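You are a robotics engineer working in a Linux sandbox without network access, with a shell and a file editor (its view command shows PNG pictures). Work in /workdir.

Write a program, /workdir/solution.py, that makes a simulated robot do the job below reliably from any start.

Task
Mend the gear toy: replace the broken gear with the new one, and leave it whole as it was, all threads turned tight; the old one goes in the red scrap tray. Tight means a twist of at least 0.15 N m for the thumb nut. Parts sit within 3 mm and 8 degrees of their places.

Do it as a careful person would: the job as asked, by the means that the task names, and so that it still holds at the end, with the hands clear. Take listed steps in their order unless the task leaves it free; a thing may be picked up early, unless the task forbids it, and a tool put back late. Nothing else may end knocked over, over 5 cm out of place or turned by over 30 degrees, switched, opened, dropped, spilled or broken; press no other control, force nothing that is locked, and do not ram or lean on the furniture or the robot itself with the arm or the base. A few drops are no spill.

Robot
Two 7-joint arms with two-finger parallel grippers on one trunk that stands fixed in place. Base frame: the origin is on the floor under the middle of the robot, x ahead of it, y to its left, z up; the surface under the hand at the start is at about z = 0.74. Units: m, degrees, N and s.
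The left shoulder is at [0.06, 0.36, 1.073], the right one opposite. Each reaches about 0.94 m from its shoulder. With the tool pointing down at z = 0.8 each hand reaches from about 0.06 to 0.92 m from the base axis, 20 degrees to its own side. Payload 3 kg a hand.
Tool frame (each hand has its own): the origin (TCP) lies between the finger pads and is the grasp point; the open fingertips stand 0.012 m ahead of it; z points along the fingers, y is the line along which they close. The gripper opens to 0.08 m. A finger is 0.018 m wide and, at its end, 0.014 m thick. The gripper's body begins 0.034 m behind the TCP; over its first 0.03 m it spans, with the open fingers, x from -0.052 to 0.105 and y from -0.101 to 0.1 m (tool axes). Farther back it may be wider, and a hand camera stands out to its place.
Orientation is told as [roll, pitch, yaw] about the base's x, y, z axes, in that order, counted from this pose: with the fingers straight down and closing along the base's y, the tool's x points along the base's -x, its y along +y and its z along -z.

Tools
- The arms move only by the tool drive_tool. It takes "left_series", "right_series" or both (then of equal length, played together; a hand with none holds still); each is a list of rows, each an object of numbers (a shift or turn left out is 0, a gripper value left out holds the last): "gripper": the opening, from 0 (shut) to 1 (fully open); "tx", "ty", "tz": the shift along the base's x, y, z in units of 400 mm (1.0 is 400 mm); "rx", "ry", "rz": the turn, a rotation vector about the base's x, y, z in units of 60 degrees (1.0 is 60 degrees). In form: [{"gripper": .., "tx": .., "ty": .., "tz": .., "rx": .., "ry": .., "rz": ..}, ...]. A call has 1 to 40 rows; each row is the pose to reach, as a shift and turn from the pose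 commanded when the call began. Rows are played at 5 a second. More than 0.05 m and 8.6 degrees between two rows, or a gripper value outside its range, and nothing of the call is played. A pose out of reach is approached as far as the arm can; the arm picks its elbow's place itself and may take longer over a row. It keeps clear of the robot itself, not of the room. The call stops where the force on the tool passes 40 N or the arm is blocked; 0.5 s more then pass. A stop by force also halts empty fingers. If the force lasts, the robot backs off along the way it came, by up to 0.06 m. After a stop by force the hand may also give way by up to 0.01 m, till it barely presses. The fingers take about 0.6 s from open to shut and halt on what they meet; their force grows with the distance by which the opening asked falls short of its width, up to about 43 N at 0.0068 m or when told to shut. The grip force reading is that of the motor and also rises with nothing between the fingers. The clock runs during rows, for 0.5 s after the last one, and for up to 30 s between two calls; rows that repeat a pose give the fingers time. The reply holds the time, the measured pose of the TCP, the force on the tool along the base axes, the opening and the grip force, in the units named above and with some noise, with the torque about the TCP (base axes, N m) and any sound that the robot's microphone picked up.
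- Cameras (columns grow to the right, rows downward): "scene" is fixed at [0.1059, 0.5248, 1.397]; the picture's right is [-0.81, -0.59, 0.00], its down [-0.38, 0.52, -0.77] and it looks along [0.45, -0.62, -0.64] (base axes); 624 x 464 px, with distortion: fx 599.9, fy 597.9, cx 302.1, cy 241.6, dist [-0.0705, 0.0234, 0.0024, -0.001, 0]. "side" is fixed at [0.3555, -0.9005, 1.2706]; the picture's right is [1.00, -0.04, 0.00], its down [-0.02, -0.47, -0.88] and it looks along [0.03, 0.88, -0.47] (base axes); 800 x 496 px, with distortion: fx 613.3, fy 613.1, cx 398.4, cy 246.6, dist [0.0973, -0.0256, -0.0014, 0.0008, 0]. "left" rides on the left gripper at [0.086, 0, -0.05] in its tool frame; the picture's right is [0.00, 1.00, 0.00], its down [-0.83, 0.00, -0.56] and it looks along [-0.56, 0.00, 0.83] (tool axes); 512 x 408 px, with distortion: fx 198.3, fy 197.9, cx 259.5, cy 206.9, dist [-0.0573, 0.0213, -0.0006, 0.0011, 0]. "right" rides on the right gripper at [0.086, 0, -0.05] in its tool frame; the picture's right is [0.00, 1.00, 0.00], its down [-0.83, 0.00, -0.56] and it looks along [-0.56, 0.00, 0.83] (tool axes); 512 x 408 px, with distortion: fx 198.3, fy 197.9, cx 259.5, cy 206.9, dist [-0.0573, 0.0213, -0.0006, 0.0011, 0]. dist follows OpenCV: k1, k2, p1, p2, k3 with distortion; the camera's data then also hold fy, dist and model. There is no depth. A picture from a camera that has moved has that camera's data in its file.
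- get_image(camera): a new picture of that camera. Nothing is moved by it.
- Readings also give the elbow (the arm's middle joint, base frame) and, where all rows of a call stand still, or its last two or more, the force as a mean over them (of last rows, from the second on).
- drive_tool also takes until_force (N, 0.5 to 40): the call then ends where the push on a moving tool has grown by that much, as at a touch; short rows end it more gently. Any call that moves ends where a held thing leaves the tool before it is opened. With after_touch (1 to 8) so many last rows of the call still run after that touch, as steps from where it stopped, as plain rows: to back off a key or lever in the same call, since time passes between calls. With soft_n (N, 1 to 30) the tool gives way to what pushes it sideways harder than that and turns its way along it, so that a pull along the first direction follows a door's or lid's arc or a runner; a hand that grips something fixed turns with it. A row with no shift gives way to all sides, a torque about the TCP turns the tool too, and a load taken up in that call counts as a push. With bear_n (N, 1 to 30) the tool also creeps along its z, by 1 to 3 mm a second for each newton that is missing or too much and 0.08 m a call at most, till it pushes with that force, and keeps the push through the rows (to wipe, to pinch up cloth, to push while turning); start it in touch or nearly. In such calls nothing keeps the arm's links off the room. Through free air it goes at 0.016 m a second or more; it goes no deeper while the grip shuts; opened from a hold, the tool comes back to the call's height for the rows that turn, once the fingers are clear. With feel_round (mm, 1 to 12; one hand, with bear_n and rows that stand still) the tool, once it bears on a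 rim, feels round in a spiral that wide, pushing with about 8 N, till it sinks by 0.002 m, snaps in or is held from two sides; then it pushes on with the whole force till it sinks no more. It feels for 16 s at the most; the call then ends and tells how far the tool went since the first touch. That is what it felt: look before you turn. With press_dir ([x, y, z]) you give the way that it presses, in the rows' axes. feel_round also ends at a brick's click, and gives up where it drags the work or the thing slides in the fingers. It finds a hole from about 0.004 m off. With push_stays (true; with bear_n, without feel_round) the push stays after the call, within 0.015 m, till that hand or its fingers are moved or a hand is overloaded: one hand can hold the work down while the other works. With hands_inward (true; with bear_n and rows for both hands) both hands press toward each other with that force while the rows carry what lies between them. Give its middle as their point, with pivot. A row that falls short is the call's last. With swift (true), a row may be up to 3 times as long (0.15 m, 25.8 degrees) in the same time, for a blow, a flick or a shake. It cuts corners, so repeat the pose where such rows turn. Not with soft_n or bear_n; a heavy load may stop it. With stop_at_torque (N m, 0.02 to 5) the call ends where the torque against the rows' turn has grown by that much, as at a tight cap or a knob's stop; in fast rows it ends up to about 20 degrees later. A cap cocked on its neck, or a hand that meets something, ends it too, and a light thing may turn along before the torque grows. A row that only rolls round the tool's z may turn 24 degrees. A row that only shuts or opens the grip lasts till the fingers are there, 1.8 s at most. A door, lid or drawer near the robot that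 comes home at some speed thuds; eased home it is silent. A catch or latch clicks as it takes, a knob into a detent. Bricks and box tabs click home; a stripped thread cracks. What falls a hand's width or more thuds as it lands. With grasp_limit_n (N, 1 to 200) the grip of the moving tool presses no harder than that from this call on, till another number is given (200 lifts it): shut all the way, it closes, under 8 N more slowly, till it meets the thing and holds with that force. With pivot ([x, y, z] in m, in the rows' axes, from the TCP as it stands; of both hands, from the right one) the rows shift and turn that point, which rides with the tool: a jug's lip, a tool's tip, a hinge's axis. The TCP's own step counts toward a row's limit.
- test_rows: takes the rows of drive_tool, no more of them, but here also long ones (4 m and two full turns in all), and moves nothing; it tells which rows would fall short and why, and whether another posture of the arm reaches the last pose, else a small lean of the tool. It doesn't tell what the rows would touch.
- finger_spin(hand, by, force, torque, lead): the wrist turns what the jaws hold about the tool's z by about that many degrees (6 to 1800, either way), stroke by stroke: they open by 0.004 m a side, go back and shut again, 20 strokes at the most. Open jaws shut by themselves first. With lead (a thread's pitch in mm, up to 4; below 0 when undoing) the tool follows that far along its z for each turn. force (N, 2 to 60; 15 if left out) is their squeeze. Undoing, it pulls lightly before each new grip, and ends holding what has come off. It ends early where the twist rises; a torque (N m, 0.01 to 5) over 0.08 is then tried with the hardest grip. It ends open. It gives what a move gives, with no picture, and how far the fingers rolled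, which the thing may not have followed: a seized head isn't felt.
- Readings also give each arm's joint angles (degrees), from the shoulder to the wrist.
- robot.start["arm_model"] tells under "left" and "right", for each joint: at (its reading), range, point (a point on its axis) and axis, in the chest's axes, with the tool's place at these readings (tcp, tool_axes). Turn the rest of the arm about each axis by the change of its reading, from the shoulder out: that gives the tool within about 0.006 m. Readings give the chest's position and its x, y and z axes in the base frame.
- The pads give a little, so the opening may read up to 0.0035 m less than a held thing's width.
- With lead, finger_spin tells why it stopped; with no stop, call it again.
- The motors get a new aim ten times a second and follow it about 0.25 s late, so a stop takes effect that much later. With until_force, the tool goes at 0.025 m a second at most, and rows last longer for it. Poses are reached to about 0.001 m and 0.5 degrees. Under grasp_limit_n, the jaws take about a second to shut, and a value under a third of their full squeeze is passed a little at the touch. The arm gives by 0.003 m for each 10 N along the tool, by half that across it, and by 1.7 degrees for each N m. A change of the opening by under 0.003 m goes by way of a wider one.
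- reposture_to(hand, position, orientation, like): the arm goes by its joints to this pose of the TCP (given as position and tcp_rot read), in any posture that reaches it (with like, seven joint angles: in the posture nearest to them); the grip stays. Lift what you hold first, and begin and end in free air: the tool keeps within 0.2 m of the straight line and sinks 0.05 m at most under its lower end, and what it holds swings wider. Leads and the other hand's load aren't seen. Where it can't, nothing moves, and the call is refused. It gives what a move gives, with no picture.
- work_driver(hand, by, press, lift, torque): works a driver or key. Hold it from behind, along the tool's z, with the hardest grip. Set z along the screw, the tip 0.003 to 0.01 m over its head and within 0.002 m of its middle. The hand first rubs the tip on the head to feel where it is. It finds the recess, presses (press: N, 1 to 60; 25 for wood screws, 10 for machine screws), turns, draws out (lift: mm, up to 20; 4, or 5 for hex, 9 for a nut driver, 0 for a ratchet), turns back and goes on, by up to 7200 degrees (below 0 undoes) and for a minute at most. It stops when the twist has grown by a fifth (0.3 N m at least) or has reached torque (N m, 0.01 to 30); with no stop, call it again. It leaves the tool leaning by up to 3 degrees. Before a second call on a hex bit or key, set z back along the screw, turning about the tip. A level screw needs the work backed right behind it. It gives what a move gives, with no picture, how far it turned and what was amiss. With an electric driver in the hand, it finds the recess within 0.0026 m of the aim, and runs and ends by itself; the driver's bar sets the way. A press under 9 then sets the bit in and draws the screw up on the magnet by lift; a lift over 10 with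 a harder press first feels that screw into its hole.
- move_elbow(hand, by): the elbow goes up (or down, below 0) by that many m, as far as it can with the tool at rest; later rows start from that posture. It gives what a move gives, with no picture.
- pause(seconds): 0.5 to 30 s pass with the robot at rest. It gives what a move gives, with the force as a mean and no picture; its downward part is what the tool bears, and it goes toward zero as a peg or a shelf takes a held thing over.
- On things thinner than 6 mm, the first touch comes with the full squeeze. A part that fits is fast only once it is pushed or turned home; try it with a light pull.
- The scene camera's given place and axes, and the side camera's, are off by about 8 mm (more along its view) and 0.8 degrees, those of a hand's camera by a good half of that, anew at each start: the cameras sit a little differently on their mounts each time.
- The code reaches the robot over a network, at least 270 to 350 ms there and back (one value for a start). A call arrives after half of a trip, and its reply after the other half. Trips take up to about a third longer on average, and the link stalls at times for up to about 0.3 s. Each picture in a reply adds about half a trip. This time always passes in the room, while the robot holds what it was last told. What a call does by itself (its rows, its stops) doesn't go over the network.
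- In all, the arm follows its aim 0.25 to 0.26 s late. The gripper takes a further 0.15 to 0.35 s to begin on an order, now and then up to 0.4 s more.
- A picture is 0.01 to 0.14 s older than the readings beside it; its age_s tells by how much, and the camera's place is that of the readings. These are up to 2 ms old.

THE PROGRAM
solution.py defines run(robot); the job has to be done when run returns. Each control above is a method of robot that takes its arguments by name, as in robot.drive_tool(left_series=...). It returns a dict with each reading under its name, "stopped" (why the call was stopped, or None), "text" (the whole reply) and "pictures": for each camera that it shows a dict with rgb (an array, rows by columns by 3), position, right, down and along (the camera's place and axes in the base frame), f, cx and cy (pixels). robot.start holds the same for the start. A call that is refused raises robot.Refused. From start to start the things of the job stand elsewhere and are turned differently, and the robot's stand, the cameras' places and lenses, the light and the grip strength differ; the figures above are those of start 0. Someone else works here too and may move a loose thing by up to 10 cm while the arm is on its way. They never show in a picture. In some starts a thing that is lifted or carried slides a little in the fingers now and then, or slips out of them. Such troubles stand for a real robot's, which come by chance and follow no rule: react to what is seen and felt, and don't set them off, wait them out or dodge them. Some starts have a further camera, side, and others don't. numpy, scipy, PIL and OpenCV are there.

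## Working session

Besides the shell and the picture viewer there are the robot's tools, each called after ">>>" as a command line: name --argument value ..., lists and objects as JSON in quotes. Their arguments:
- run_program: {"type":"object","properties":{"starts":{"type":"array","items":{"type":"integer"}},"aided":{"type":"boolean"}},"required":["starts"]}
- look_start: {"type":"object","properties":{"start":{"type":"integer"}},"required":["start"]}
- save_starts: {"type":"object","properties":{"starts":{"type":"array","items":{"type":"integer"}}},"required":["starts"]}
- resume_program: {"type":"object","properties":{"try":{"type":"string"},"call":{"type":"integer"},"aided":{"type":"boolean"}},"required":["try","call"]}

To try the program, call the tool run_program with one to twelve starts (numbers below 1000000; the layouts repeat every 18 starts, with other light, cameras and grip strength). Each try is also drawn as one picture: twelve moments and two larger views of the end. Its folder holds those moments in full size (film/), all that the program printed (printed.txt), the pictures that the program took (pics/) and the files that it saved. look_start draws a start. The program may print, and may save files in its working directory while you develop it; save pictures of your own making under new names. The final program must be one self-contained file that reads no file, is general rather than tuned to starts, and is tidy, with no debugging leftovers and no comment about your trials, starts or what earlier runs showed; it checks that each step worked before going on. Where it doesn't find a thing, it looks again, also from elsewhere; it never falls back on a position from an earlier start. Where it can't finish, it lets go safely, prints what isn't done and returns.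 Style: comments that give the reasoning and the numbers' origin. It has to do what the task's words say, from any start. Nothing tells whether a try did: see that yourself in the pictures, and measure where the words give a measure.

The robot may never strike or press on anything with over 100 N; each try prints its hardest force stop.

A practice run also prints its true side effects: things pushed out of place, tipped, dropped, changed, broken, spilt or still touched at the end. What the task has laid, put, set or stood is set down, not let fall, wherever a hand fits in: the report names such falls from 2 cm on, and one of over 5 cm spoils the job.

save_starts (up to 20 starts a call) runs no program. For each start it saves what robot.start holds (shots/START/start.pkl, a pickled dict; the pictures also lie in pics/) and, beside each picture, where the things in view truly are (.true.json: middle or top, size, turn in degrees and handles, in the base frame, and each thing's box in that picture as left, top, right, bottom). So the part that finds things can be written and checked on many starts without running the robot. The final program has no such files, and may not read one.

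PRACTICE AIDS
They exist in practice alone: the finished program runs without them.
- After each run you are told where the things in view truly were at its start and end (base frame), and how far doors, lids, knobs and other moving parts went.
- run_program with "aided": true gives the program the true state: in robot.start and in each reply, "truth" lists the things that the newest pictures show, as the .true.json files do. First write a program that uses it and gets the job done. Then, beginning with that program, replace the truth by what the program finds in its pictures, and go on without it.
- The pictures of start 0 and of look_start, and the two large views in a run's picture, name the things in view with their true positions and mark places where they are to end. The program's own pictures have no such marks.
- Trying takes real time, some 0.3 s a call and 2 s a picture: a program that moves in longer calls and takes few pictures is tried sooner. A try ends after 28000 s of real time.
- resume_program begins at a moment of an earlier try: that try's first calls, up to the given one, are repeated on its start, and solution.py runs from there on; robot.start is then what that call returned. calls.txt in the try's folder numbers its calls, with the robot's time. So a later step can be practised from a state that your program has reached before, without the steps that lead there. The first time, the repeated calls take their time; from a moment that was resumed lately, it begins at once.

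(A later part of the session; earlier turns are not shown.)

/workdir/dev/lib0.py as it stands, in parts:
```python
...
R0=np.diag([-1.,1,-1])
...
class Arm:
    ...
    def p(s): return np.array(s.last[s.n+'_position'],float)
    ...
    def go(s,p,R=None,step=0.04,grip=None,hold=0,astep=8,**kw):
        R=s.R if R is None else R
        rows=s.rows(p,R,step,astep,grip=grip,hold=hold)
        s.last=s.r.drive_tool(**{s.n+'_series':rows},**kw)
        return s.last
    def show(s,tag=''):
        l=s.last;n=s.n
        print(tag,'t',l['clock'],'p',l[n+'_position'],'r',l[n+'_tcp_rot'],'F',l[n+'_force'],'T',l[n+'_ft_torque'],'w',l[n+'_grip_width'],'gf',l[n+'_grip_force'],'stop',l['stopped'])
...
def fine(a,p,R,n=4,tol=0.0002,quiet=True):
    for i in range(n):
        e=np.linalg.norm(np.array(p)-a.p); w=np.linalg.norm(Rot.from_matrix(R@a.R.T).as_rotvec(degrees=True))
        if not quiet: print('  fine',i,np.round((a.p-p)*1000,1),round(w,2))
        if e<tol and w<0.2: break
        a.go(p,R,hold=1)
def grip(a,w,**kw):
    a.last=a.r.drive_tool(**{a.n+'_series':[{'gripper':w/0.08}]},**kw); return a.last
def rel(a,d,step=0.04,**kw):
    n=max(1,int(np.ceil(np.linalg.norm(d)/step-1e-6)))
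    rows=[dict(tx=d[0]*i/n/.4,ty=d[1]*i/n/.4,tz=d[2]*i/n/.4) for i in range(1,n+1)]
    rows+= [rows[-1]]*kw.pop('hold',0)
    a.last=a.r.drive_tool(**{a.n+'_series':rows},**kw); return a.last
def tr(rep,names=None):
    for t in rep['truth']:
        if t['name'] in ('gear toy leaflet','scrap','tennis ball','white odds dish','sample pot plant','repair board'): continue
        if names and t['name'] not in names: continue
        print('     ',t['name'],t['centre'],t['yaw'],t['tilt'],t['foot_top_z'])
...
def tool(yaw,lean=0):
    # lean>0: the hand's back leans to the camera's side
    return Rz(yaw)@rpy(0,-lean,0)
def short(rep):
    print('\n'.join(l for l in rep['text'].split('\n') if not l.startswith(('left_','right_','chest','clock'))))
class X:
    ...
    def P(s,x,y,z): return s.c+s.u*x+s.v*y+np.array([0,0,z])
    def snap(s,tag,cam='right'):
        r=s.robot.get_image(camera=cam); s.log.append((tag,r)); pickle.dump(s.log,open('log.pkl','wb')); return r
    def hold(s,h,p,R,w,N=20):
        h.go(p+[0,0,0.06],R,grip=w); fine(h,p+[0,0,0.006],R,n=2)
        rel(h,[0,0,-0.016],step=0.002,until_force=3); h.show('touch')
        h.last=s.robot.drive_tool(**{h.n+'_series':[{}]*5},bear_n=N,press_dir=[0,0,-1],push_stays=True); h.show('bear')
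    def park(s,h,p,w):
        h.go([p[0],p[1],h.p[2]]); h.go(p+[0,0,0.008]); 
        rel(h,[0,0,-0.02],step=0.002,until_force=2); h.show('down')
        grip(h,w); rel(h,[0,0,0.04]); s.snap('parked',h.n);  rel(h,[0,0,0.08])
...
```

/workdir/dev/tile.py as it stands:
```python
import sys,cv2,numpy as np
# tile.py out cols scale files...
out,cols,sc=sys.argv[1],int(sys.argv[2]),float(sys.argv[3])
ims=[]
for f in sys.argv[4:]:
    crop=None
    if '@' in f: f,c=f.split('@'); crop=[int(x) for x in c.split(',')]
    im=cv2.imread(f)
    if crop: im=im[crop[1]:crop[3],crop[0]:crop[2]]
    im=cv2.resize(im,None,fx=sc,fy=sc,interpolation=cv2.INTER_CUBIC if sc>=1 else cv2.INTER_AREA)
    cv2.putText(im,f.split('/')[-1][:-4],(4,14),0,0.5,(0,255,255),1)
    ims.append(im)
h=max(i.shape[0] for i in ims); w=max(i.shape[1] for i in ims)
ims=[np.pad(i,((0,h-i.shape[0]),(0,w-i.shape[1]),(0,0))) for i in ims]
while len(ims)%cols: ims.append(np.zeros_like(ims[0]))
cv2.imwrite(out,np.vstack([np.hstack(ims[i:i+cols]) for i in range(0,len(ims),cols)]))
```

View /workdir/dev/a.png

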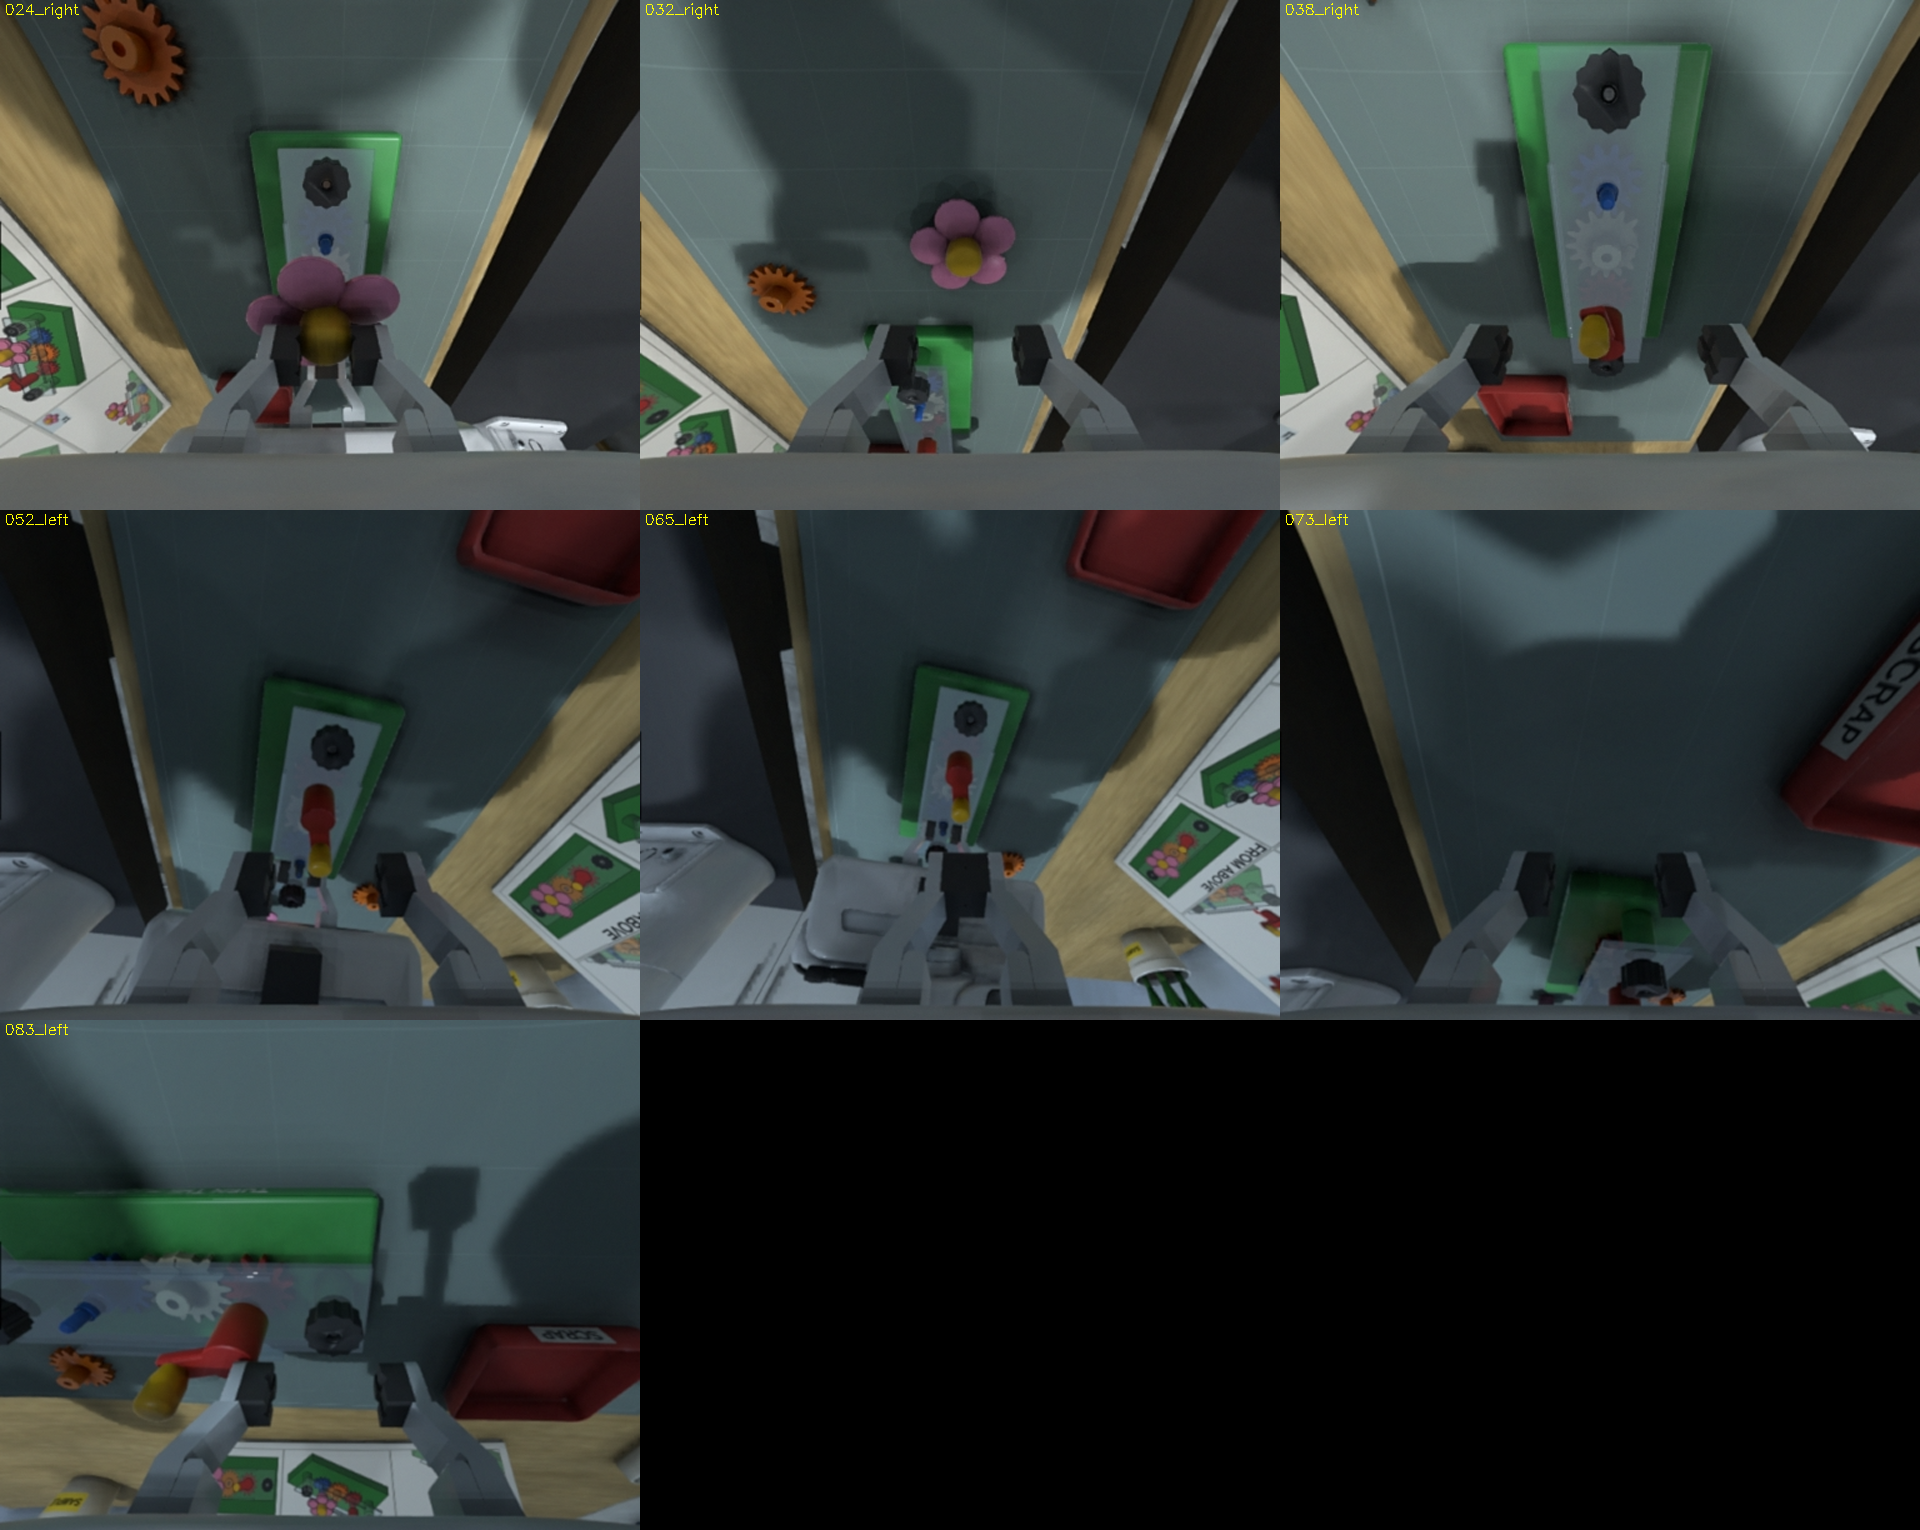

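```bash
cd /workdir; python3 - <<'E'
s=open('dev/lib0.py').read()
s=s.replace("""        s.last=s.r.drive_tool(**{s.n+'_series':rows},**kw)
        return s.last""","""        s.last=s.r.drive_tool(**{s.n+'_series':rows},**kw)
        if np.linalg.norm(s.p-p)>0.004: print('SHORT',np.round(s.p-p,3),s.last[s.n+'_joint angles']); short(s.last)
        return s.last""")
open('dev/lib0.py','w').write(s)
E
cat dev/lib0.py > solution.py; cat >> solution.py <<'E'
def run(robot):
    x=X(robot,(0.3804,-0.0892),-89.7); a,b,P,yaw=x.a,x.b,x.P,x.yaw
    x.hold(b,P(-0.042,0,0.838),tool(yaw,28),0)
    R=tool(yaw+180)
    a.go(P(0.1,0,0.9),R,grip=0.04); a.go(P(0.042,0,0.86),R,step=0.02); fine(a,P(0.042,0,0.838),R,n=3); a.show('at')
    grip(a,0)
    o=[]
    for i in range(18):
        rel(a,[0,0,0.0003],hold=3); o.append((a.p[2],a.last['right_mean force'][2]))
    print([(float(p),f) for p,f in o])
    rel(a,[0,0,0.04]); print(a.last['right_joint angles'])
    x.park(a,P(0.2,-0.04,0.79),0.04)
    rel(b,[0,0,0.08]); b.go(P(-0.2,0,0.95),tool(yaw))
    for uu,z,lean in [(0.042,0.812,28),(0.06,0.812,20),(0.06,0.812,30),(0.084,0.826,10),(0.084,0.826,20)]:
        b.go(P(-0.2,0,0.9),tool(yaw))
        a.go(P(uu,0,0.87),tool(yaw+180,lean),grip=0.02);a.go(P(uu,0,z),tool(yaw+180,lean))
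        for dy,ll in [(0,0),(15,0),(15,20)]:
            b.go(P(-0.14,0,0.87),tool(yaw+dy,ll))
            rows=b.rows(P(-0.042,0,0.87),tool(yaw+dy,ll),step=0.01)
            rows+=[dict(rows[-1],tz=rows[-1]['tz']-0.005*i/0.4) for i in range(1,12)]
            print(uu,lean,dy,ll,len(rows),robot.test_rows(left_series=rows)['text'][:330])
        rel(a,[0,0,0.05])
E
```

```text
(no output)
```

>>> run_program --starts '[15]' --aided true

```text
start 15: the program ran to its end; ended at 119 s after 89 calls; force stops 0; side effects: none; picture: runs/006_start15/film.png
truly, at the start (base frame, m): gear toy base middle [0.38, -0.089, 0.777], turned -90.0 degrees; crank gear middle [0.38, -0.047, 0.788], turned -75.0 degrees; flower gear middle [0.381, -0.131, 0.788], turned -75.0 degrees; new gear middle [0.494, -0.236, 0.759], turned 116.0 degrees; gear cover middle [0.38, -0.089, 0.795], turned -90.0 degrees; thumb nut middle [0.38, -0.005, 0.801], turned -90.0 degrees; thumb nut middle [0.381, -0.173, 0.801], turned -90.0 degrees; crank middle [0.383, -0.058, 0.819], turned -75.0 degrees; flower wheel middle [0.381, -0.133, 0.816], turned -75.0 degrees; broken gear middle [0.383, -0.089, 0.778], turned -90.0 degrees; scrap top [0.474, 0.161, 0.753], turned -90.0 degrees; red scrap tray middle [0.474, 0.161, 0.761], turned -90.0 degrees; gear toy leaflet middle [0.743, 0.01, 0.873], turned -87.0 degrees; repair board middle [0.396, -0.11, 0.744], turned -90.0 degrees; sample pot plant middle [0.874, -0.44, 0.851], turned -90.0 degrees; tennis ball middle [0.634, 0.42, 0.777], turned 101.0 degrees
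truly, at the end (base frame, m): gear toy base middle [0.382, -0.091, 0.777], turned -90.0 degrees; crank gear middle [0.381, -0.049, 0.788], turned -74.0 degrees; flower gear middle [0.382, -0.133, 0.788], turned -75.0 degrees; new gear middle [0.494, -0.236, 0.759], turned 116.0 degrees; gear cover middle [0.382, -0.091, 0.795], turned -90.0 degrees; thumb nut middle [0.381, -0.007, 0.801], turned -90.0 degrees; thumb nut middle [0.382, -0.175, 0.801], turned -90.0 degrees; crank middle [0.384, -0.059, 0.819], turned -74.0 degrees; flower wheel middle [0.343, -0.292, 0.768], turned -75.0 degrees; broken gear middle [0.384, -0.091, 0.778], turned -90.0 degrees; scrap top [0.475, 0.161, 0.753], turned -90.0 degrees; repair board middle [0.396, -0.11, 0.744], turned -90.0 degrees; red scrap tray middle [0.475, 0.161, 0.761], turned -90.0 degrees; gear toy leaflet middle [0.743, 0.01, 0.873], turned -87.0 degrees
touch l 7.6 [0.379, -0.0472, 0.8382] [0.0, -28.0, -89.6] F [-0.3, -0.1, -0.4] T [0.01, 0.01, 0.02] w 0.0 stopped in row 5 (left hand): the force on the tool changed 
bear l 9.5 [0.3793, -0.047, 0.838] [0.2, -28.0, -89.7] F [-2.7, 2.79, 18.81] T [0.11, 0.13, 0.0] w 0.0 
at r 20.2 [0.381, -0.1315, 0.8382] [-0.2, 0.2, 90.3] F [-0.4, 0.2, 0.3] T [0.01, 0.0, 0.01] w 0.0401 
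[(0.8383, -0.16), (0.8383, -0.07), (0.8392, 0.18), (0.8392, 0.06), (0.8392, -0.08), (0.8392, -0.29), (0.8401, -0.07), (0.8401, -0.03), (0.8401, 0.2), (0.8411, -0.1), (0.8411, -0.27), (0.841, -0.06), (0.8422, -0.14), (0.8423, -0.21), (0.8423, -0.23), (0.8424, -0.17), (0.8435, -0.18), (0.8435, -0.64)]
[109.4, -18.4, -80.1, 155.8, -35.9, 32.7, -29.1]
SHORT [ 0.001 -0.001  0.01 ] [110.9, -1.9, -102.9, 173.7, -18.7, 6.0, -63.7]
right hand out of reach, approached as far as the arm can: row 3 (row 3: joint 4 at its end (1 is at the shoulder); short by 0.009 m and 0.0 degrees)
right joints allow a turn about the tool's z of: [180.0, 0.0]
down r 58.1 [0.3427, -0.29, 0.8082] [-0.1, 0.0, 90.3] F [-0.2, 0.1, 0.3] T [-0.03, -0.01, -0.02] w 0.0195 
0.042 28 0 0 21 every row is in reach
0.042 28 15 0 21 every row is in reach
0.042 28 15 20 21 every row is in reach
0.06 20 0 0 21 every row is in reach
0.06 20 15 0 21 every row is in reach
0.06 20 15 20 21 every row is in reach
0.06 30 0 0 21 every row is in reach
0.06 30 15 0 21 every row is in reach
0.06 30 15 20 21 every row is in reach
0.084 10 0 0 21 every row is in reach
0.084 10 15 0 21 every row is in reach
0.084 10 15 20 21 every row is in reach
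0.084 20 0 0 21 every row is in reach
0.084 20 15 0 21 every row is in reach
0.084 20 15 20 21 every row is in reach
```

```bash
cd /workdir; R=$(ls -d runs/* | tail -1); head -22 $R/printed.txt | cut -c1-400
```

```text
touch l 7.6 [0.379, -0.0472, 0.8382] [0.0, -28.0, -89.6] F [-0.3, -0.1, -0.4] T [0.01, 0.01, 0.02] w 0.0 stopped in row 5 (left hand): the force on the tool changed 
bear l 9.5 [0.3793, -0.047, 0.838] [0.2, -28.0, -89.7] F [-2.7, 2.79, 18.81] T [0.11, 0.13, 0.0] w 0.0 
at r 20.2 [0.381, -0.1315, 0.8382] [-0.2, 0.2, 90.3] F [-0.4, 0.2, 0.3] T [0.01, 0.0, 0.01] w 0.0401 
[(0.8383, -0.16), (0.8383, -0.07), (0.8392, 0.18), (0.8392, 0.06), (0.8392, -0.08), (0.8392, -0.29), (0.8401, -0.07), (0.8401, -0.03), (0.8401, 0.2), (0.8411, -0.1), (0.8411, -0.27), (0.841, -0.06), (0.8422, -0.14), (0.8423, -0.21), (0.8423, -0.23), (0.8424, -0.17), (0.8435, -0.18), (0.8435, -0.64)]
[109.4, -18.4, -80.1, 155.8, -35.9, 32.7, -29.1]
SHORT [ 0.001 -0.001  0.01 ] [110.9, -1.9, -102.9, 173.7, -18.7, 6.0, -63.7]
right hand out of reach, approached as far as the arm can: row 3 (row 3: joint 4 at its end (1 is at the shoulder); short by 0.009 m and 0.0 degrees)
right joints allow a turn about the tool's z of: [180.0, 0.0]
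down r 58.1 [0.3427, -0.29, 0.8082] [-0.1, 0.0, 90.3] F [-0.2, 0.1, 0.3] T [-0.03, -0.01, -0.02] w 0.0195 
0.042 28 0 0 21 every row is in reach
0.042 28 15 0 21 every row is in reach
0.042 28 15 20 21 every row is in reach
0.06 20 0 0 21 every row is in reach
0.06 20 15 0 21 every row is in reach
0.06 20 15 20 21 every row is in reach
0.06 30 0 0 21 every row is in reach
0.06 30 15 0 21 every row is in reach
0.06 30 15 20 21 every row is in reach
0.084 10 0 0 21 every row is in reach
0.084 10 15 0 21 every row is in reach
0.084 10 15 20 21 every row is in reach
0.084 20 0 0 21 every row is in reach
```

```bash
cd /workdir; grep -n -A3 " 59.2" runs/005_start15/calls.txt; cat dev/lib0.py > solution.py; cat >> solution.py <<'E'
def run(robot):
    x=X(robot,(0.3815,-0.0897),-89.7); a,b,P,yaw=x.a,x.b,x.P,x.yaw
    R=tool(yaw+15)
    print(robot.start['left_joint angles'],robot.start['right_joint angles'],robot.start['left_elbow'],robot.start['right_elbow'])
    print(robot.test_rows(left_series=b.rows(P(-0.042,0,0.87),R))['text'])
    b.go(P(-0.042,0,0.87),R,grip=0.04); 
    b.go(P(-0.14,0,0.86),R);
    b.go(P(-0.042,0,0.86),R,step=0.01);
    fine(b,P(-0.042,0,0.816),R,n=2); b.show('at'); print(b.last['left_joint angles'],b.last['left_elbow'])
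    x.snap('s','side');x.snap('s','scene')
E
```

```text
36:36 59.2 s drive_tool
37-37 61.0 s drive_tool
38-38 62.1 s drive_tool
39-39 63.4 s drive_tool
```

>>> resume_program --try "runs/005_start15" --call 36 --aided true

```text
start 15: the program ran to its end; ended at 69 s after 8 calls; force stops 0; side effects: sp cover is still touched; picture: runs/007_start15/film.png
truly, at the start (base frame, m): gear toy base middle [0.38, -0.089, 0.777], turned -90.0 degrees; crank gear middle [0.38, -0.047, 0.788], turned -75.0 degrees; flower gear middle [0.381, -0.131, 0.788], turned -75.0 degrees; new gear middle [0.494, -0.236, 0.759], turned 116.0 degrees; gear cover middle [0.38, -0.089, 0.795], turned -90.0 degrees; thumb nut middle [0.38, -0.005, 0.801], turned -90.0 degrees; thumb nut middle [0.381, -0.173, 0.801], turned -90.0 degrees; crank middle [0.383, -0.058, 0.819], turned -75.0 degrees; flower wheel middle [0.381, -0.133, 0.816], turned -75.0 degrees; broken gear middle [0.383, -0.089, 0.778], turned -90.0 degrees; scrap top [0.474, 0.161, 0.753], turned -90.0 degrees; red scrap tray middle [0.474, 0.161, 0.761], turned -90.0 degrees; gear toy leaflet middle [0.743, 0.01, 0.873], turned -87.0 degrees; repair board middle [0.396, -0.11, 0.744], turned -90.0 degrees; sample pot plant middle [0.874, -0.44, 0.851], turned -90.0 degrees; tennis ball middle [0.634, 0.42, 0.777], turned 101.0 degrees
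truly, at the end (base frame, m): gear toy base middle [0.381, -0.09, 0.777], turned -90.0 degrees; crank gear middle [0.381, -0.048, 0.788], turned -74.0 degrees; flower gear middle [0.382, -0.132, 0.788], turned -75.0 degrees; new gear middle [0.494, -0.236, 0.759], turned 116.0 degrees; gear cover middle [0.381, -0.09, 0.795], turned -90.0 degrees; thumb nut middle [0.381, -0.006, 0.801], turned -90.0 degrees; thumb nut middle [0.382, -0.174, 0.801], turned -90.0 degrees; crank middle [0.384, -0.058, 0.819], turned -74.0 degrees; flower wheel middle [0.342, -0.291, 0.768], turned -79.0 degrees; broken gear middle [0.384, -0.09, 0.778], turned -90.0 degrees; scrap top [0.475, 0.161, 0.753], turned -90.0 degrees; repair board middle [0.396, -0.11, 0.744], turned -90.0 degrees; red scrap tray middle [0.475, 0.161, 0.761], turned -90.0 degrees; gear toy leaflet middle [0.743, 0.01, 0.873], turned -87.0 degrees
[22.7, -13.7, 16.0, 153.4, 5.9, 39.8, -55.9] [91.2, 18.6, -54.7, 152.8, 96.2, 36.4, -140.7] [0.0511, 0.3378, 1.3998] [0.1267, -0.2153, 1.357]
left hand would fall short: row 5 (row 5: the arm would meet the other arm; short by 0.033 m and 3.0 degrees; no clear posture reaches the last pose from here; it does with the tool turned by [-7.0, -13.0, 0.0] degrees about the base axes)
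SHORT [-0.     0.027  0.013] [27.0, 10.6, 22.3, 137.9, -7.8, 32.5, -21.6]
left hand out of reach, approached as far as the arm can: row 5 (row 5: the arm would meet the other arm; short by 0.03 m and 3.0 degrees)
left joints allow a turn about the tool's z of: [0.0, 0.0]
SHORT [-0.001  0.028  0.   ] [27.6, 13.8, 21.2, 137.9, -9.4, 29.7, -18.5]
left hand out of reach, approached as far as the arm can: row 8 (row 8: the arm would meet the other arm; short by 0.009 m and 0.0 degrees)
left joints allow a turn about the tool's z of: [60.0, -150.0]
SHORT [0.    0.028 0.044] [27.6, 14.0, 21.1, 137.8, -9.6, 29.6, -18.4]
left hand out of reach, approached as far as the arm can: row 1 (row 1: the arm would meet the other arm; short by 0.026 m and 0.0 degrees)
left joints allow a turn about the tool's z of: [70.0, -150.0]
SHORT [-0.     0.028  0.044] [27.6, 14.0, 21.1, 137.8, -9.6, 29.6, -18.4]
left hand out of reach, approached as far as the arm can: row 1 (row 1: the arm would meet the other arm; short by 0.026 m and 0.0 degrees)
left joints allow a turn about the tool's z of: [60.0, -150.0]
at l 67.5 [0.3812, -0.0199, 0.8597] [-0.3, 0.0, -74.9] F [0.7, 0.7, -0.5] T [-0.05, -0.02, -0.02] w 0.04 
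[27.6, 14.0, 21.1, 137.8, -9.6, 29.6, -18.4] [0.1784, 0.2616, 1.3638]
```

```bash
cd /workdir; cat >> dev/lib0.py <<'E'
class Kin:
    def __init__(s,start,n):
        m=start['arm_model'][n]; s.at=np.array(m['at']); s.rng=np.array(m['range']); s.pt=np.array(m['point']); s.ax=np.array(m['axis'])
        s.ax/=np.linalg.norm(s.ax,axis=1)[:,None]
        s.tcp=np.array(m['tcp']); s.T=np.array(m['tool_axes']).T; s.o=np.array(start['chest position'])
    def fk(s,q):
        R=np.eye(3);t=np.zeros(3);pts=[];axs=[]
        for i in range(7):
            pts.append(R@s.pt[i]+t+s.o);axs.append(R@s.ax[i])
            Q=Rot.from_rotvec(s.ax[i]*np.radians(q[i]-s.at[i])).as_matrix()
            t=R@(s.pt[i]-Q@s.pt[i])+t;R=R@Q
        return R@s.tcp+t+s.o,R@s.T,np.array(pts),np.array(axs)
    def ik(s,p,R,q3=0):
        best=None
        for q7 in (-150,-45,60):
            q=s.at.copy();q[2]=q3;q[6]=q7
            for it in range(40):
                P,Q,pts,axs=s.fk(q)
                e=np.r_[p-P,0.2*Rot.from_matrix(R@Q.T).as_rotvec()]
                if np.linalg.norm(e)<1e-4:break
                J=np.vstack([np.cross(axs,P-pts).T,0.2*axs.T]);J[:,2]=0
                d=J.T@np.linalg.solve(J@J.T+1e-5*np.eye(6),e)
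                q+=np.degrees(d*min(1,0.4/np.abs(d).max()))
            m=np.min(np.minimum(q-s.rng[:,0],s.rng[:,1]-q))
            if np.linalg.norm(e)<1e-3 and (best is None or m>best[0]): best=(m,q)
        return best
def eul(R): return [float(v) for v in Rot.from_matrix(R@R0.T).as_euler('xyz',degrees=True)]
E
cat dev/lib0.py > solution.py; cat >> solution.py <<'E'
def run(robot):
    x=X(robot,(0.3815,-0.0897),-89.7); a,b,P,yaw=x.a,x.b,x.P,x.yaw
    k=Kin(robot.start,'right'); R=tool(90); p=np.array([0.45,-0.2,0.9])
    q=k.ik(p,R); print(q)
    a.last=robot.reposture_to(hand='right',position=list(p),orientation=eul(R),like=[float(v) for v in q[1]]); a.show('rep'); short(a.last); print(a.last['right_joint angles'])
    cmd=p.copy(); rng=np.random.default_rng(0)
    for size,hold in [(0.05,0),(0.05,2),(0.02,0),(0.02,2),(0.005,0),(0.005,2),(0.002,0),(0.002,2)]:
        o=[]
        for i in range(5):
            d=rng.normal(size=3); d[2]*=0.5; d*=size/np.linalg.norm(d)
            if (cmd-p)@d>0:d=-d
            rel(a,d,step=0.05,hold=hold); cmd+=d
            o.append(' '.join('%.1f'%v for v in (a.p-cmd)*1000)+' (%.1f)'%np.linalg.norm(Rot.from_matrix(a.R@R.T).as_rotvec(degrees=True)))
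        print(size,hold,' | '.join(o))
    print('down');
    for j in range(3):
        o=[]
        for i in range(6):
            d=np.array([0,0,-0.003 if j!=1 else 0.003]); rel(a,d); cmd+=d
            o.append(' '.join('%.1f'%v for v in (a.p-cmd)*1000))
        print(' | '.join(o))
E
```

```text
(no output)
```

>>> run_program --starts '[15]'

```text
start 15: the program ran to its end; ended at 71 s after 59 calls; force stops 0; side effects: none; picture: runs/008_start15/film.png
truly, at the start (base frame, m): gear toy base middle [0.38, -0.089, 0.777], turned -90.0 degrees; crank gear middle [0.38, -0.047, 0.788], turned -75.0 degrees; flower gear middle [0.381, -0.131, 0.788], turned -75.0 degrees; new gear middle [0.494, -0.236, 0.759], turned 116.0 degrees; gear cover middle [0.38, -0.089, 0.795], turned -90.0 degrees; thumb nut middle [0.38, -0.005, 0.801], turned -90.0 degrees; thumb nut middle [0.381, -0.173, 0.801], turned -90.0 degrees; crank middle [0.383, -0.058, 0.819], turned -75.0 degrees; flower wheel middle [0.381, -0.133, 0.816], turned -75.0 degrees; broken gear middle [0.383, -0.089, 0.778], turned -90.0 degrees; scrap top [0.474, 0.161, 0.753], turned -90.0 degrees; red scrap tray middle [0.474, 0.161, 0.761], turned -90.0 degrees; gear toy leaflet middle [0.743, 0.01, 0.873], turned -87.0 degrees; repair board middle [0.396, -0.11, 0.744], turned -90.0 degrees; sample pot plant middle [0.874, -0.44, 0.851], turned -90.0 degrees; tennis ball middle [0.634, 0.42, 0.777], turned 101.0 degrees
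truly, at the end (base frame, m): gear toy base middle [0.38, -0.089, 0.777], turned -90.0 degrees; crank gear middle [0.38, -0.047, 0.788], turned -75.0 degrees; flower gear middle [0.381, -0.131, 0.788], turned -75.0 degrees; new gear middle [0.494, -0.236, 0.759], turned 116.0 degrees; gear cover middle [0.38, -0.089, 0.795], turned -90.0 degrees; thumb nut middle [0.38, -0.005, 0.801], turned -90.0 degrees; thumb nut middle [0.381, -0.173, 0.801], turned -90.0 degrees; crank middle [0.383, -0.058, 0.819], turned -75.0 degrees; flower wheel middle [0.381, -0.133, 0.816], turned -75.0 degrees; broken gear middle [0.383, -0.089, 0.778], turned -90.0 degrees; scrap top [0.474, 0.161, 0.753], turned -90.0 degrees; repair board middle [0.396, -0.11, 0.744], turned -90.0 degrees; red scrap tray middle [0.474, 0.161, 0.761], turned -90.0 degrees; gear toy leaflet middle [0.743, 0.01, 0.873], turned -87.0 degrees; tennis ball middle [0.634, 0.42, 0.777], turned 101.0 degrees; white odds dish middle [0.634, 0.42, 0.751], turned -78.0 degrees
(np.float64(21.910130741873786), array([ 2.23174834e+01, -3.22556114e+00,  0.00000000e+00,  1.52089869e+02,
       -2.97519045e-04,  3.11359622e+01, -6.76743795e+01]))
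rep r 2.4 [0.4499, -0.2002, 0.9002] [0.0, -0.2, 90.1] F [0.2, 0.2, 0.7] T [-0.01, -0.02, 0.0] w 0.0799 

[12.5, -3.3, 9.9, 152.2, 1.4, 31.1, -68.9]
0.05 0 0.0 -0.8 0.5 (0.3) | -0.3 -0.4 1.1 (0.2) | 0.7 0.9 -0.6 (0.2) | 1.1 -1.7 0.1 (0.2) | -1.0 0.3 -0.3 (0.2)
0.05 2 0.2 -0.0 -0.9 (0.1) | -0.8 1.1 -0.2 (0.1) | -0.6 -0.0 0.1 (0.1) | -0.6 -0.0 -0.1 (0.1) | -1.1 -3.5 2.5 (0.1)
0.02 0 0.5 -2.2 2.0 (0.2) | 0.3 -1.3 2.0 (0.2) | 0.1 -1.1 2.0 (0.1) | -0.1 -0.6 0.7 (0.1) | 0.4 -1.6 -0.3 (0.1)
0.02 2 0.1 -1.4 -0.0 (0.1) | 0.5 -1.2 0.7 (0.1) | 1.1 -0.1 -0.5 (0.1) | 0.1 -0.4 -0.1 (0.1) | 0.4 -1.0 0.6 (0.1)
0.005 0 -0.2 -0.8 0.3 (0.1) | 0.5 -0.6 0.9 (0.0) | -0.2 -0.6 0.5 (0.1) | 0.6 -0.3 1.3 (0.1) | 0.4 0.5 0.7 (0.1)
0.005 2 -0.6 -0.7 0.3 (0.1) | -0.4 -0.6 1.4 (0.1) | -0.7 -0.4 1.4 (0.1) | -1.3 -0.0 0.3 (0.1) | -0.7 -0.0 1.1 (0.1)
0.002 0 -0.7 -0.4 0.3 (0.1) | -1.2 -0.2 0.5 (0.1) | -1.0 -0.7 0.5 (0.1) | -0.5 -0.6 -0.2 (0.1) | 0.1 -0.4 -0.6 (0.1)
0.002 2 -1.0 0.0 0.1 (0.1) | -0.2 -0.8 0.4 (0.1) | 0.2 0.1 0.4 (0.1) | -0.4 0.2 0.5 (0.1) | 0.1 0.6 0.5 (0.1)
down
0.1 0.6 0.5 | -0.3 -0.2 0.3 | -0.5 -0.1 -0.5 | -0.4 -0.2 0.6 | -0.3 -0.1 0.3 | -0.6 0.1 -0.4
-0.0 0.7 0.4 | -0.5 -0.1 -0.9 | -0.5 0.0 -0.2 | -0.5 -0.2 -0.3 | -0.8 0.1 -0.3 | -0.7 -0.1 0.3
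-0.2 -0.2 -0.2 | -0.5 -0.3 0.1 | -0.5 -0.1 -0.1 | -0.4 -0.1 -0.3 | 0.2 0.5 -0.1 | -0.6 -0.1 0.0
```

```bash
cd /workdir; cat >> dev/lib0.py <<'E'
def rep(h,p,R,start):
    q=Kin(start,h.n).ik(np.array(p),R)
    h.last=h.r.reposture_to(hand=h.n,position=[float(v) for v in p],orientation=eul(R),like=[float(v) for v in q[1]])
ST=None
def model(robot):
    if 'arm_model' in robot.start: return robot.start
    return pickle.load(open('/workdir/shots/15/start.pkl','rb'))
E
cat dev/lib0.py > solution.py; cat >> solution.py <<'E'
def run(robot):
    x=X(robot,(0.3804,-0.0892),-89.7); a,b,P,yaw=x.a,x.b,x.P,x.yaw; S=model(robot)
    rep(b,P(-0.042,0,0.9),tool(yaw,28),S)
    x.hold(b,P(-0.042,0,0.838),tool(yaw,28),0)
    R=tool(yaw+180)
    rep(a,P(0.1,0,0.9),R,S); a.go(P(0.042,0,0.86),R,step=0.02,grip=0.04); fine(a,P(0.042,0,0.838),R,n=2)
    grip(a,0)
    rel(a,[0,0,0.04],step=0.005)
    rel(b,[0,0,0.08]); b.go(P(-0.2,0,0.95),tool(yaw))
    x.park(a,P(0.2,0.03,0.79),0.04)
    rep(a,P(0.042,0,0.88),tool(yaw+180,28),S)
    x.hold(a,P(0.042,0,0.809),tool(yaw+180,28),0.018)
    R=tool(yaw+15)
    rep(b,P(-0.1,0,0.9),R,S)
    b.go(P(-0.042,0,0.87),R,grip=0.04);  fine(b,P(-0.042,0,0.816),R,n=3); b.show('at'); x.snap('crank','left')
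    grip(b,0); b.show('grip')
    o=[]
    for i in range(8):
        rel(b,[0,0,0.001],hold=2); o.append((float(b.p[2]),b.last['left_mean force'][2]))
    print(o)
    rel(b,[0,0,0.04]); x.snap('up','left')
    rel(a,[0,0,0.08]); a.go(P(0.25,0,0.95),tool(yaw+90))
    x.park(b,P(-0.17,-0.04,0.768),0.04)
    R=tool(yaw+90)
    b.go(P(-0.084,0,0.86),R);  fine(b,P(-0.084,0,0.809),R,n=3); b.show('at'); tr(x.snap('nut','left'))
E
```

```text
(no output)
```

>>> run_program --starts '[15]' --aided true

```text
start 15: the program ran to its end; ended at 95 s after 58 calls; force stops 5, the hardest at 54 N; side effects: sp crank is still touched; picture: runs/009_start15/film.png
truly, at the start (base frame, m): gear toy base middle [0.38, -0.089, 0.777], turned -90.0 degrees; crank gear middle [0.38, -0.047, 0.788], turned -75.0 degrees; flower gear middle [0.381, -0.131, 0.788], turned -75.0 degrees; new gear middle [0.494, -0.236, 0.759], turned 116.0 degrees; gear cover middle [0.38, -0.089, 0.795], turned -90.0 degrees; thumb nut middle [0.38, -0.005, 0.801], turned -90.0 degrees; thumb nut middle [0.381, -0.173, 0.801], turned -90.0 degrees; crank middle [0.383, -0.058, 0.819], turned -75.0 degrees; flower wheel middle [0.381, -0.133, 0.816], turned -75.0 degrees; broken gear middle [0.383, -0.089, 0.778], turned -90.0 degrees; scrap top [0.474, 0.161, 0.753], turned -90.0 degrees; red scrap tray middle [0.474, 0.161, 0.761], turned -90.0 degrees; gear toy leaflet middle [0.743, 0.01, 0.873], turned -87.0 degrees; repair board middle [0.396, -0.11, 0.744], turned -90.0 degrees; sample pot plant middle [0.874, -0.44, 0.851], turned -90.0 degrees; tennis ball middle [0.634, 0.42, 0.777], turned 101.0 degrees
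truly, at the end (base frame, m): gear toy base middle [0.382, -0.089, 0.777], turned -89.0 degrees; crank gear middle [0.381, -0.048, 0.788], turned -75.0 degrees; flower gear middle [0.383, -0.131, 0.788], turned -75.0 degrees; new gear middle [0.494, -0.236, 0.759], turned 116.0 degrees; gear cover middle [0.382, -0.089, 0.795], turned -89.0 degrees; thumb nut middle [0.381, -0.005, 0.801], turned -89.0 degrees; thumb nut middle [0.383, -0.173, 0.801], turned -89.0 degrees; crank middle [0.384, -0.059, 0.819], turned -75.0 degrees; flower wheel middle [0.383, -0.133, 0.816], turned -75.0 degrees; broken gear middle [0.385, -0.089, 0.778], turned -89.0 degrees; scrap top [0.475, 0.161, 0.753], turned -90.0 degrees; repair board middle [0.396, -0.11, 0.744], turned -90.0 degrees; red scrap tray middle [0.475, 0.161, 0.761], turned -90.0 degrees; gear toy leaflet middle [0.743, 0.01, 0.873], turned -87.0 degrees
rt by 0.035 m and 0.0 degrees)
left joints allow a turn about the tool's z of: [130.0, -140.0]
stops so far: 2, the hardest at 54 N
at l 56.0 [0.3799, -0.0265, 0.8803] [-0.1, -0.3, -74.8] F [-0.2, -0.2, -1.3] T [0.0, 0.01, -0.02] w 0.0402 
grip l 57.9 [0.3799, -0.0269, 0.8801] [-0.1, -0.3, -74.7] F [0.05, -0.34, 0.36] T [-0.01, 0.0, 0.03] w 0.0 
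[(0.8813, 0.16), (0.8822, -0.14), (0.8824, -0.16), (0.8838, -0.19), (0.8848, 0.05), (0.8859, -0.05), (0.8859, -0.04), (0.8872, 0.22)]
down l 82.5 [0.3402, 0.0794, 0.7612] [-0.1, -0.2, -74.8] F [-0.4, -0.4, 0.2] T [-0.03, 0.0, 0.02] w 0.0 stopped in row 10 (left hand): the force on the tool changed
SHORT [-0.001  0.001  0.027] [54.4, 15.0, -5.2, 140.2, 3.6, 25.0, 46.5]
left joints allow a turn about the tool's z of: [300.0, -110.0]
stops so far: 3, the hardest at 54 N
stopped in row 3 (left hand): the force on the tool passed its limit at 40 N (the readings are from after the stop); the commanded pose is now the measured one
SHORT [ 0.002 -0.002  0.026] [53.8, 15.4, -4.6, 139.9, 4.3, 24.3, 45.7]
left joints allow a turn about the tool's z of: [300.0, -110.0]
stops so far: 4, the hardest at 54 N
stopped in row 2 (left hand): the force on the tool passed its limit at 42 N (the readings are from after the stop); the commanded pose is now the measured one
SHORT [ 0.004 -0.004  0.025] [52.3, 15.6, -3.3, 140.3, 6.3, 22.5, 43.3]
left joints allow a turn about the tool's z of: [300.0, -110.0]
stops so far: 5, the hardest at 54 N
stopped in row 2 (left hand): the force on the tool passed its limit at 40 N (the readings are from after the stop); the commanded pose is now the measured one
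at l 94.3 [0.3835, -0.009, 0.8345] [-2.4, 0.0, -0.1] F [0.3, 0.3, 1.5] T [0.0, 0.0, -0.01] w 0.0397 stopped in row 2 (left hand): the force on the tool passed i
      gear toy base [0.382, -0.089, 0.777] -89.0 0 [0.749, 0.805]
      crank gear [0.381, -0.048, 0.788] -75.0 1 [0.768, 0.809]
      flower gear [0.383, -0.131, 0.788] -75.0 0 [0.768, 0.808]
      new gear [0.494, -0.236, 0.759] 116.0 0 [0.749, 0.769]
      gear cover [0.382, -0.089, 0.795] -89.0 0 [0.79, 0.801]
      thumb nut [0.381, -0.005, 0.801] -89.0 0 [0.794, 0.808]
      thumb nut [0.383, -0.173, 0.801] -89.0 0 [0.794, 0.808]
      crank [0.384, -0.059, 0.819] -75.0 1 [0.797, 0.841]
      flower wheel [0.383, -0.133, 0.816] -75.0 0 [0.797, 0.835]
      broken gear [0.385, -0.089, 0.778] -89.0 0 [0.768, 0.788]
      red scrap tray [0.475, 0.161, 0.761] -90.0 0 [0.749, 0.773]
```

```bash
cd /workdir; R=$(ls -d runs/* | tail -1); tail -2 $R/calls.txt; python3 dev/tile.py dev/a.png 2 1.4 $(ls $R/pics/*left.png | grep -v /000_)
```

```text
57 94.3 s drive_tool
58 94.6 s get_image
```

View /workdir/dev/a.png

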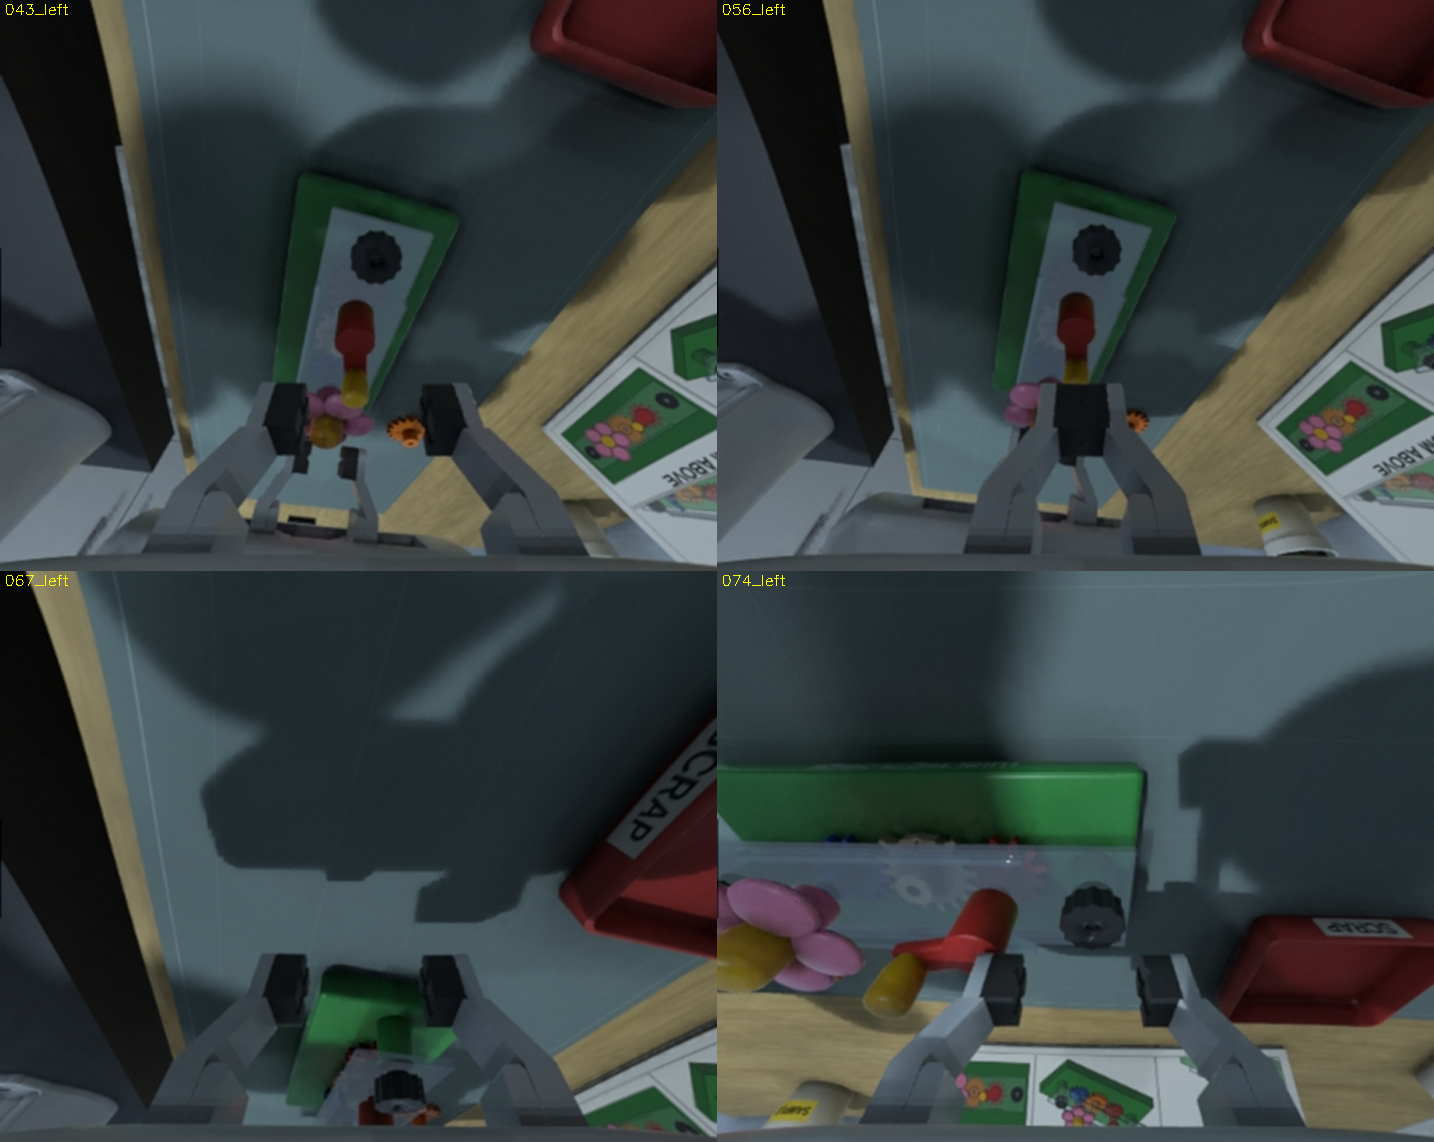

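```bash
cd /workdir; R=$(ls -d runs/* | tail -1); head -24 $R/printed.txt | cut -c1-250
```

```text
touch l 9.8 [0.3799, -0.0474, 0.8382] [0.0, -28.0, -90.1] F [0.7, -0.4, 0.5] T [-0.01, 0.0, -0.02] w 0.0002 stopped in row 5 (left hand): the force on the tool changed 
bear l 11.7 [0.38, -0.0472, 0.838] [0.2, -28.1, -90.2] F [-1.2, 2.84, 17.46] T [0.06, 0.06, 0.02] w 0.0002 
SHORT [-0.    -0.006  0.006] [83.7, -2.7, -50.0, 158.0, -5.2, 23.8, -51.8]
right hand out of reach, approached as far as the arm can: row 4 (row 4: the arm would meet the other arm; short by 0.009 m and 0.0 degrees)
right joints allow a turn about the tool's z of: [10.0, -200.0]
SHORT [-0.    -0.006  0.028] [83.6, -2.7, -50.0, 158.1, -5.2, 23.8, -51.8]
right hand out of reach, approached as far as the arm can: row 1 (row 1: the arm would meet the other arm; short by 0.029 m and 0.0 degrees)
right joints allow a turn about the tool's z of: [10.0, -200.0]
SHORT [-0.    -0.006  0.028] [83.6, -2.7, -50.0, 158.1, -5.2, 23.8, -51.8]
right hand out of reach, approached as far as the arm can: row 1 (row 1: the arm would meet the other arm; short by 0.028 m and 0.0 degrees)
right joints allow a turn about the tool's z of: [10.0, -200.0]
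down r 33.8 [0.4109, -0.29, 0.7762] [-0.2, 0.3, 90.3] F [-0.3, -0.1, 0.6] T [0.01, -0.02, -0.02] w 0.0001 
SHORT [ 0.    -0.001  0.034] [34.6, 2.2, 0.7, 156.4, 79.2, 23.1, -130.0]
right joints allow a turn about the tool's z of: [240.0, -70.0]
stops so far: 1, the hardest at 40 N
stopped in row 3 (right hand): the force on the tool passed its limit at 40 N (the readings are from after the stop); the commanded pose is now the measured one
SHORT [ 0.003 -0.     0.034] [34.4, 2.4, 0.6, 156.0, 79.1, 23.4, -130.2]
right joints allow a turn about the tool's z of: [250.0, -70.0]
stops so far: 2, the hardest at 54 N
stopped in row 2 (right hand): the force on the tool passed its limit at 54 N (the readings are from after the stop); the commanded pose is now the measured one
touch r 47.5 [0.3833, -0.1309, 0.8493] [-0.1, -28.6, 90.5] F [-0.8, 0.2, 3.4] T [-0.01, 0.03, 0.03] w 0.0196 stopped in row 2 (right hand): the force on the tool changed
bear r 49.3 [0.3835, -0.1311, 0.8485] [0.1, -28.7, 90.5] F [-3.6, -1.82, 18.19] T [-0.06, 0.27, 0.01] w 0.0201 
SHORT [0.    0.021 0.011] [47.7, 10.6, 2.6, 137.2, -0.4, 32.1, -24.2]
left hand out of reach, approached as far as the arm can: row 2 (row 2: the arm would meet the other arm; short by 0.023 m and 0.0 degrees)
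```

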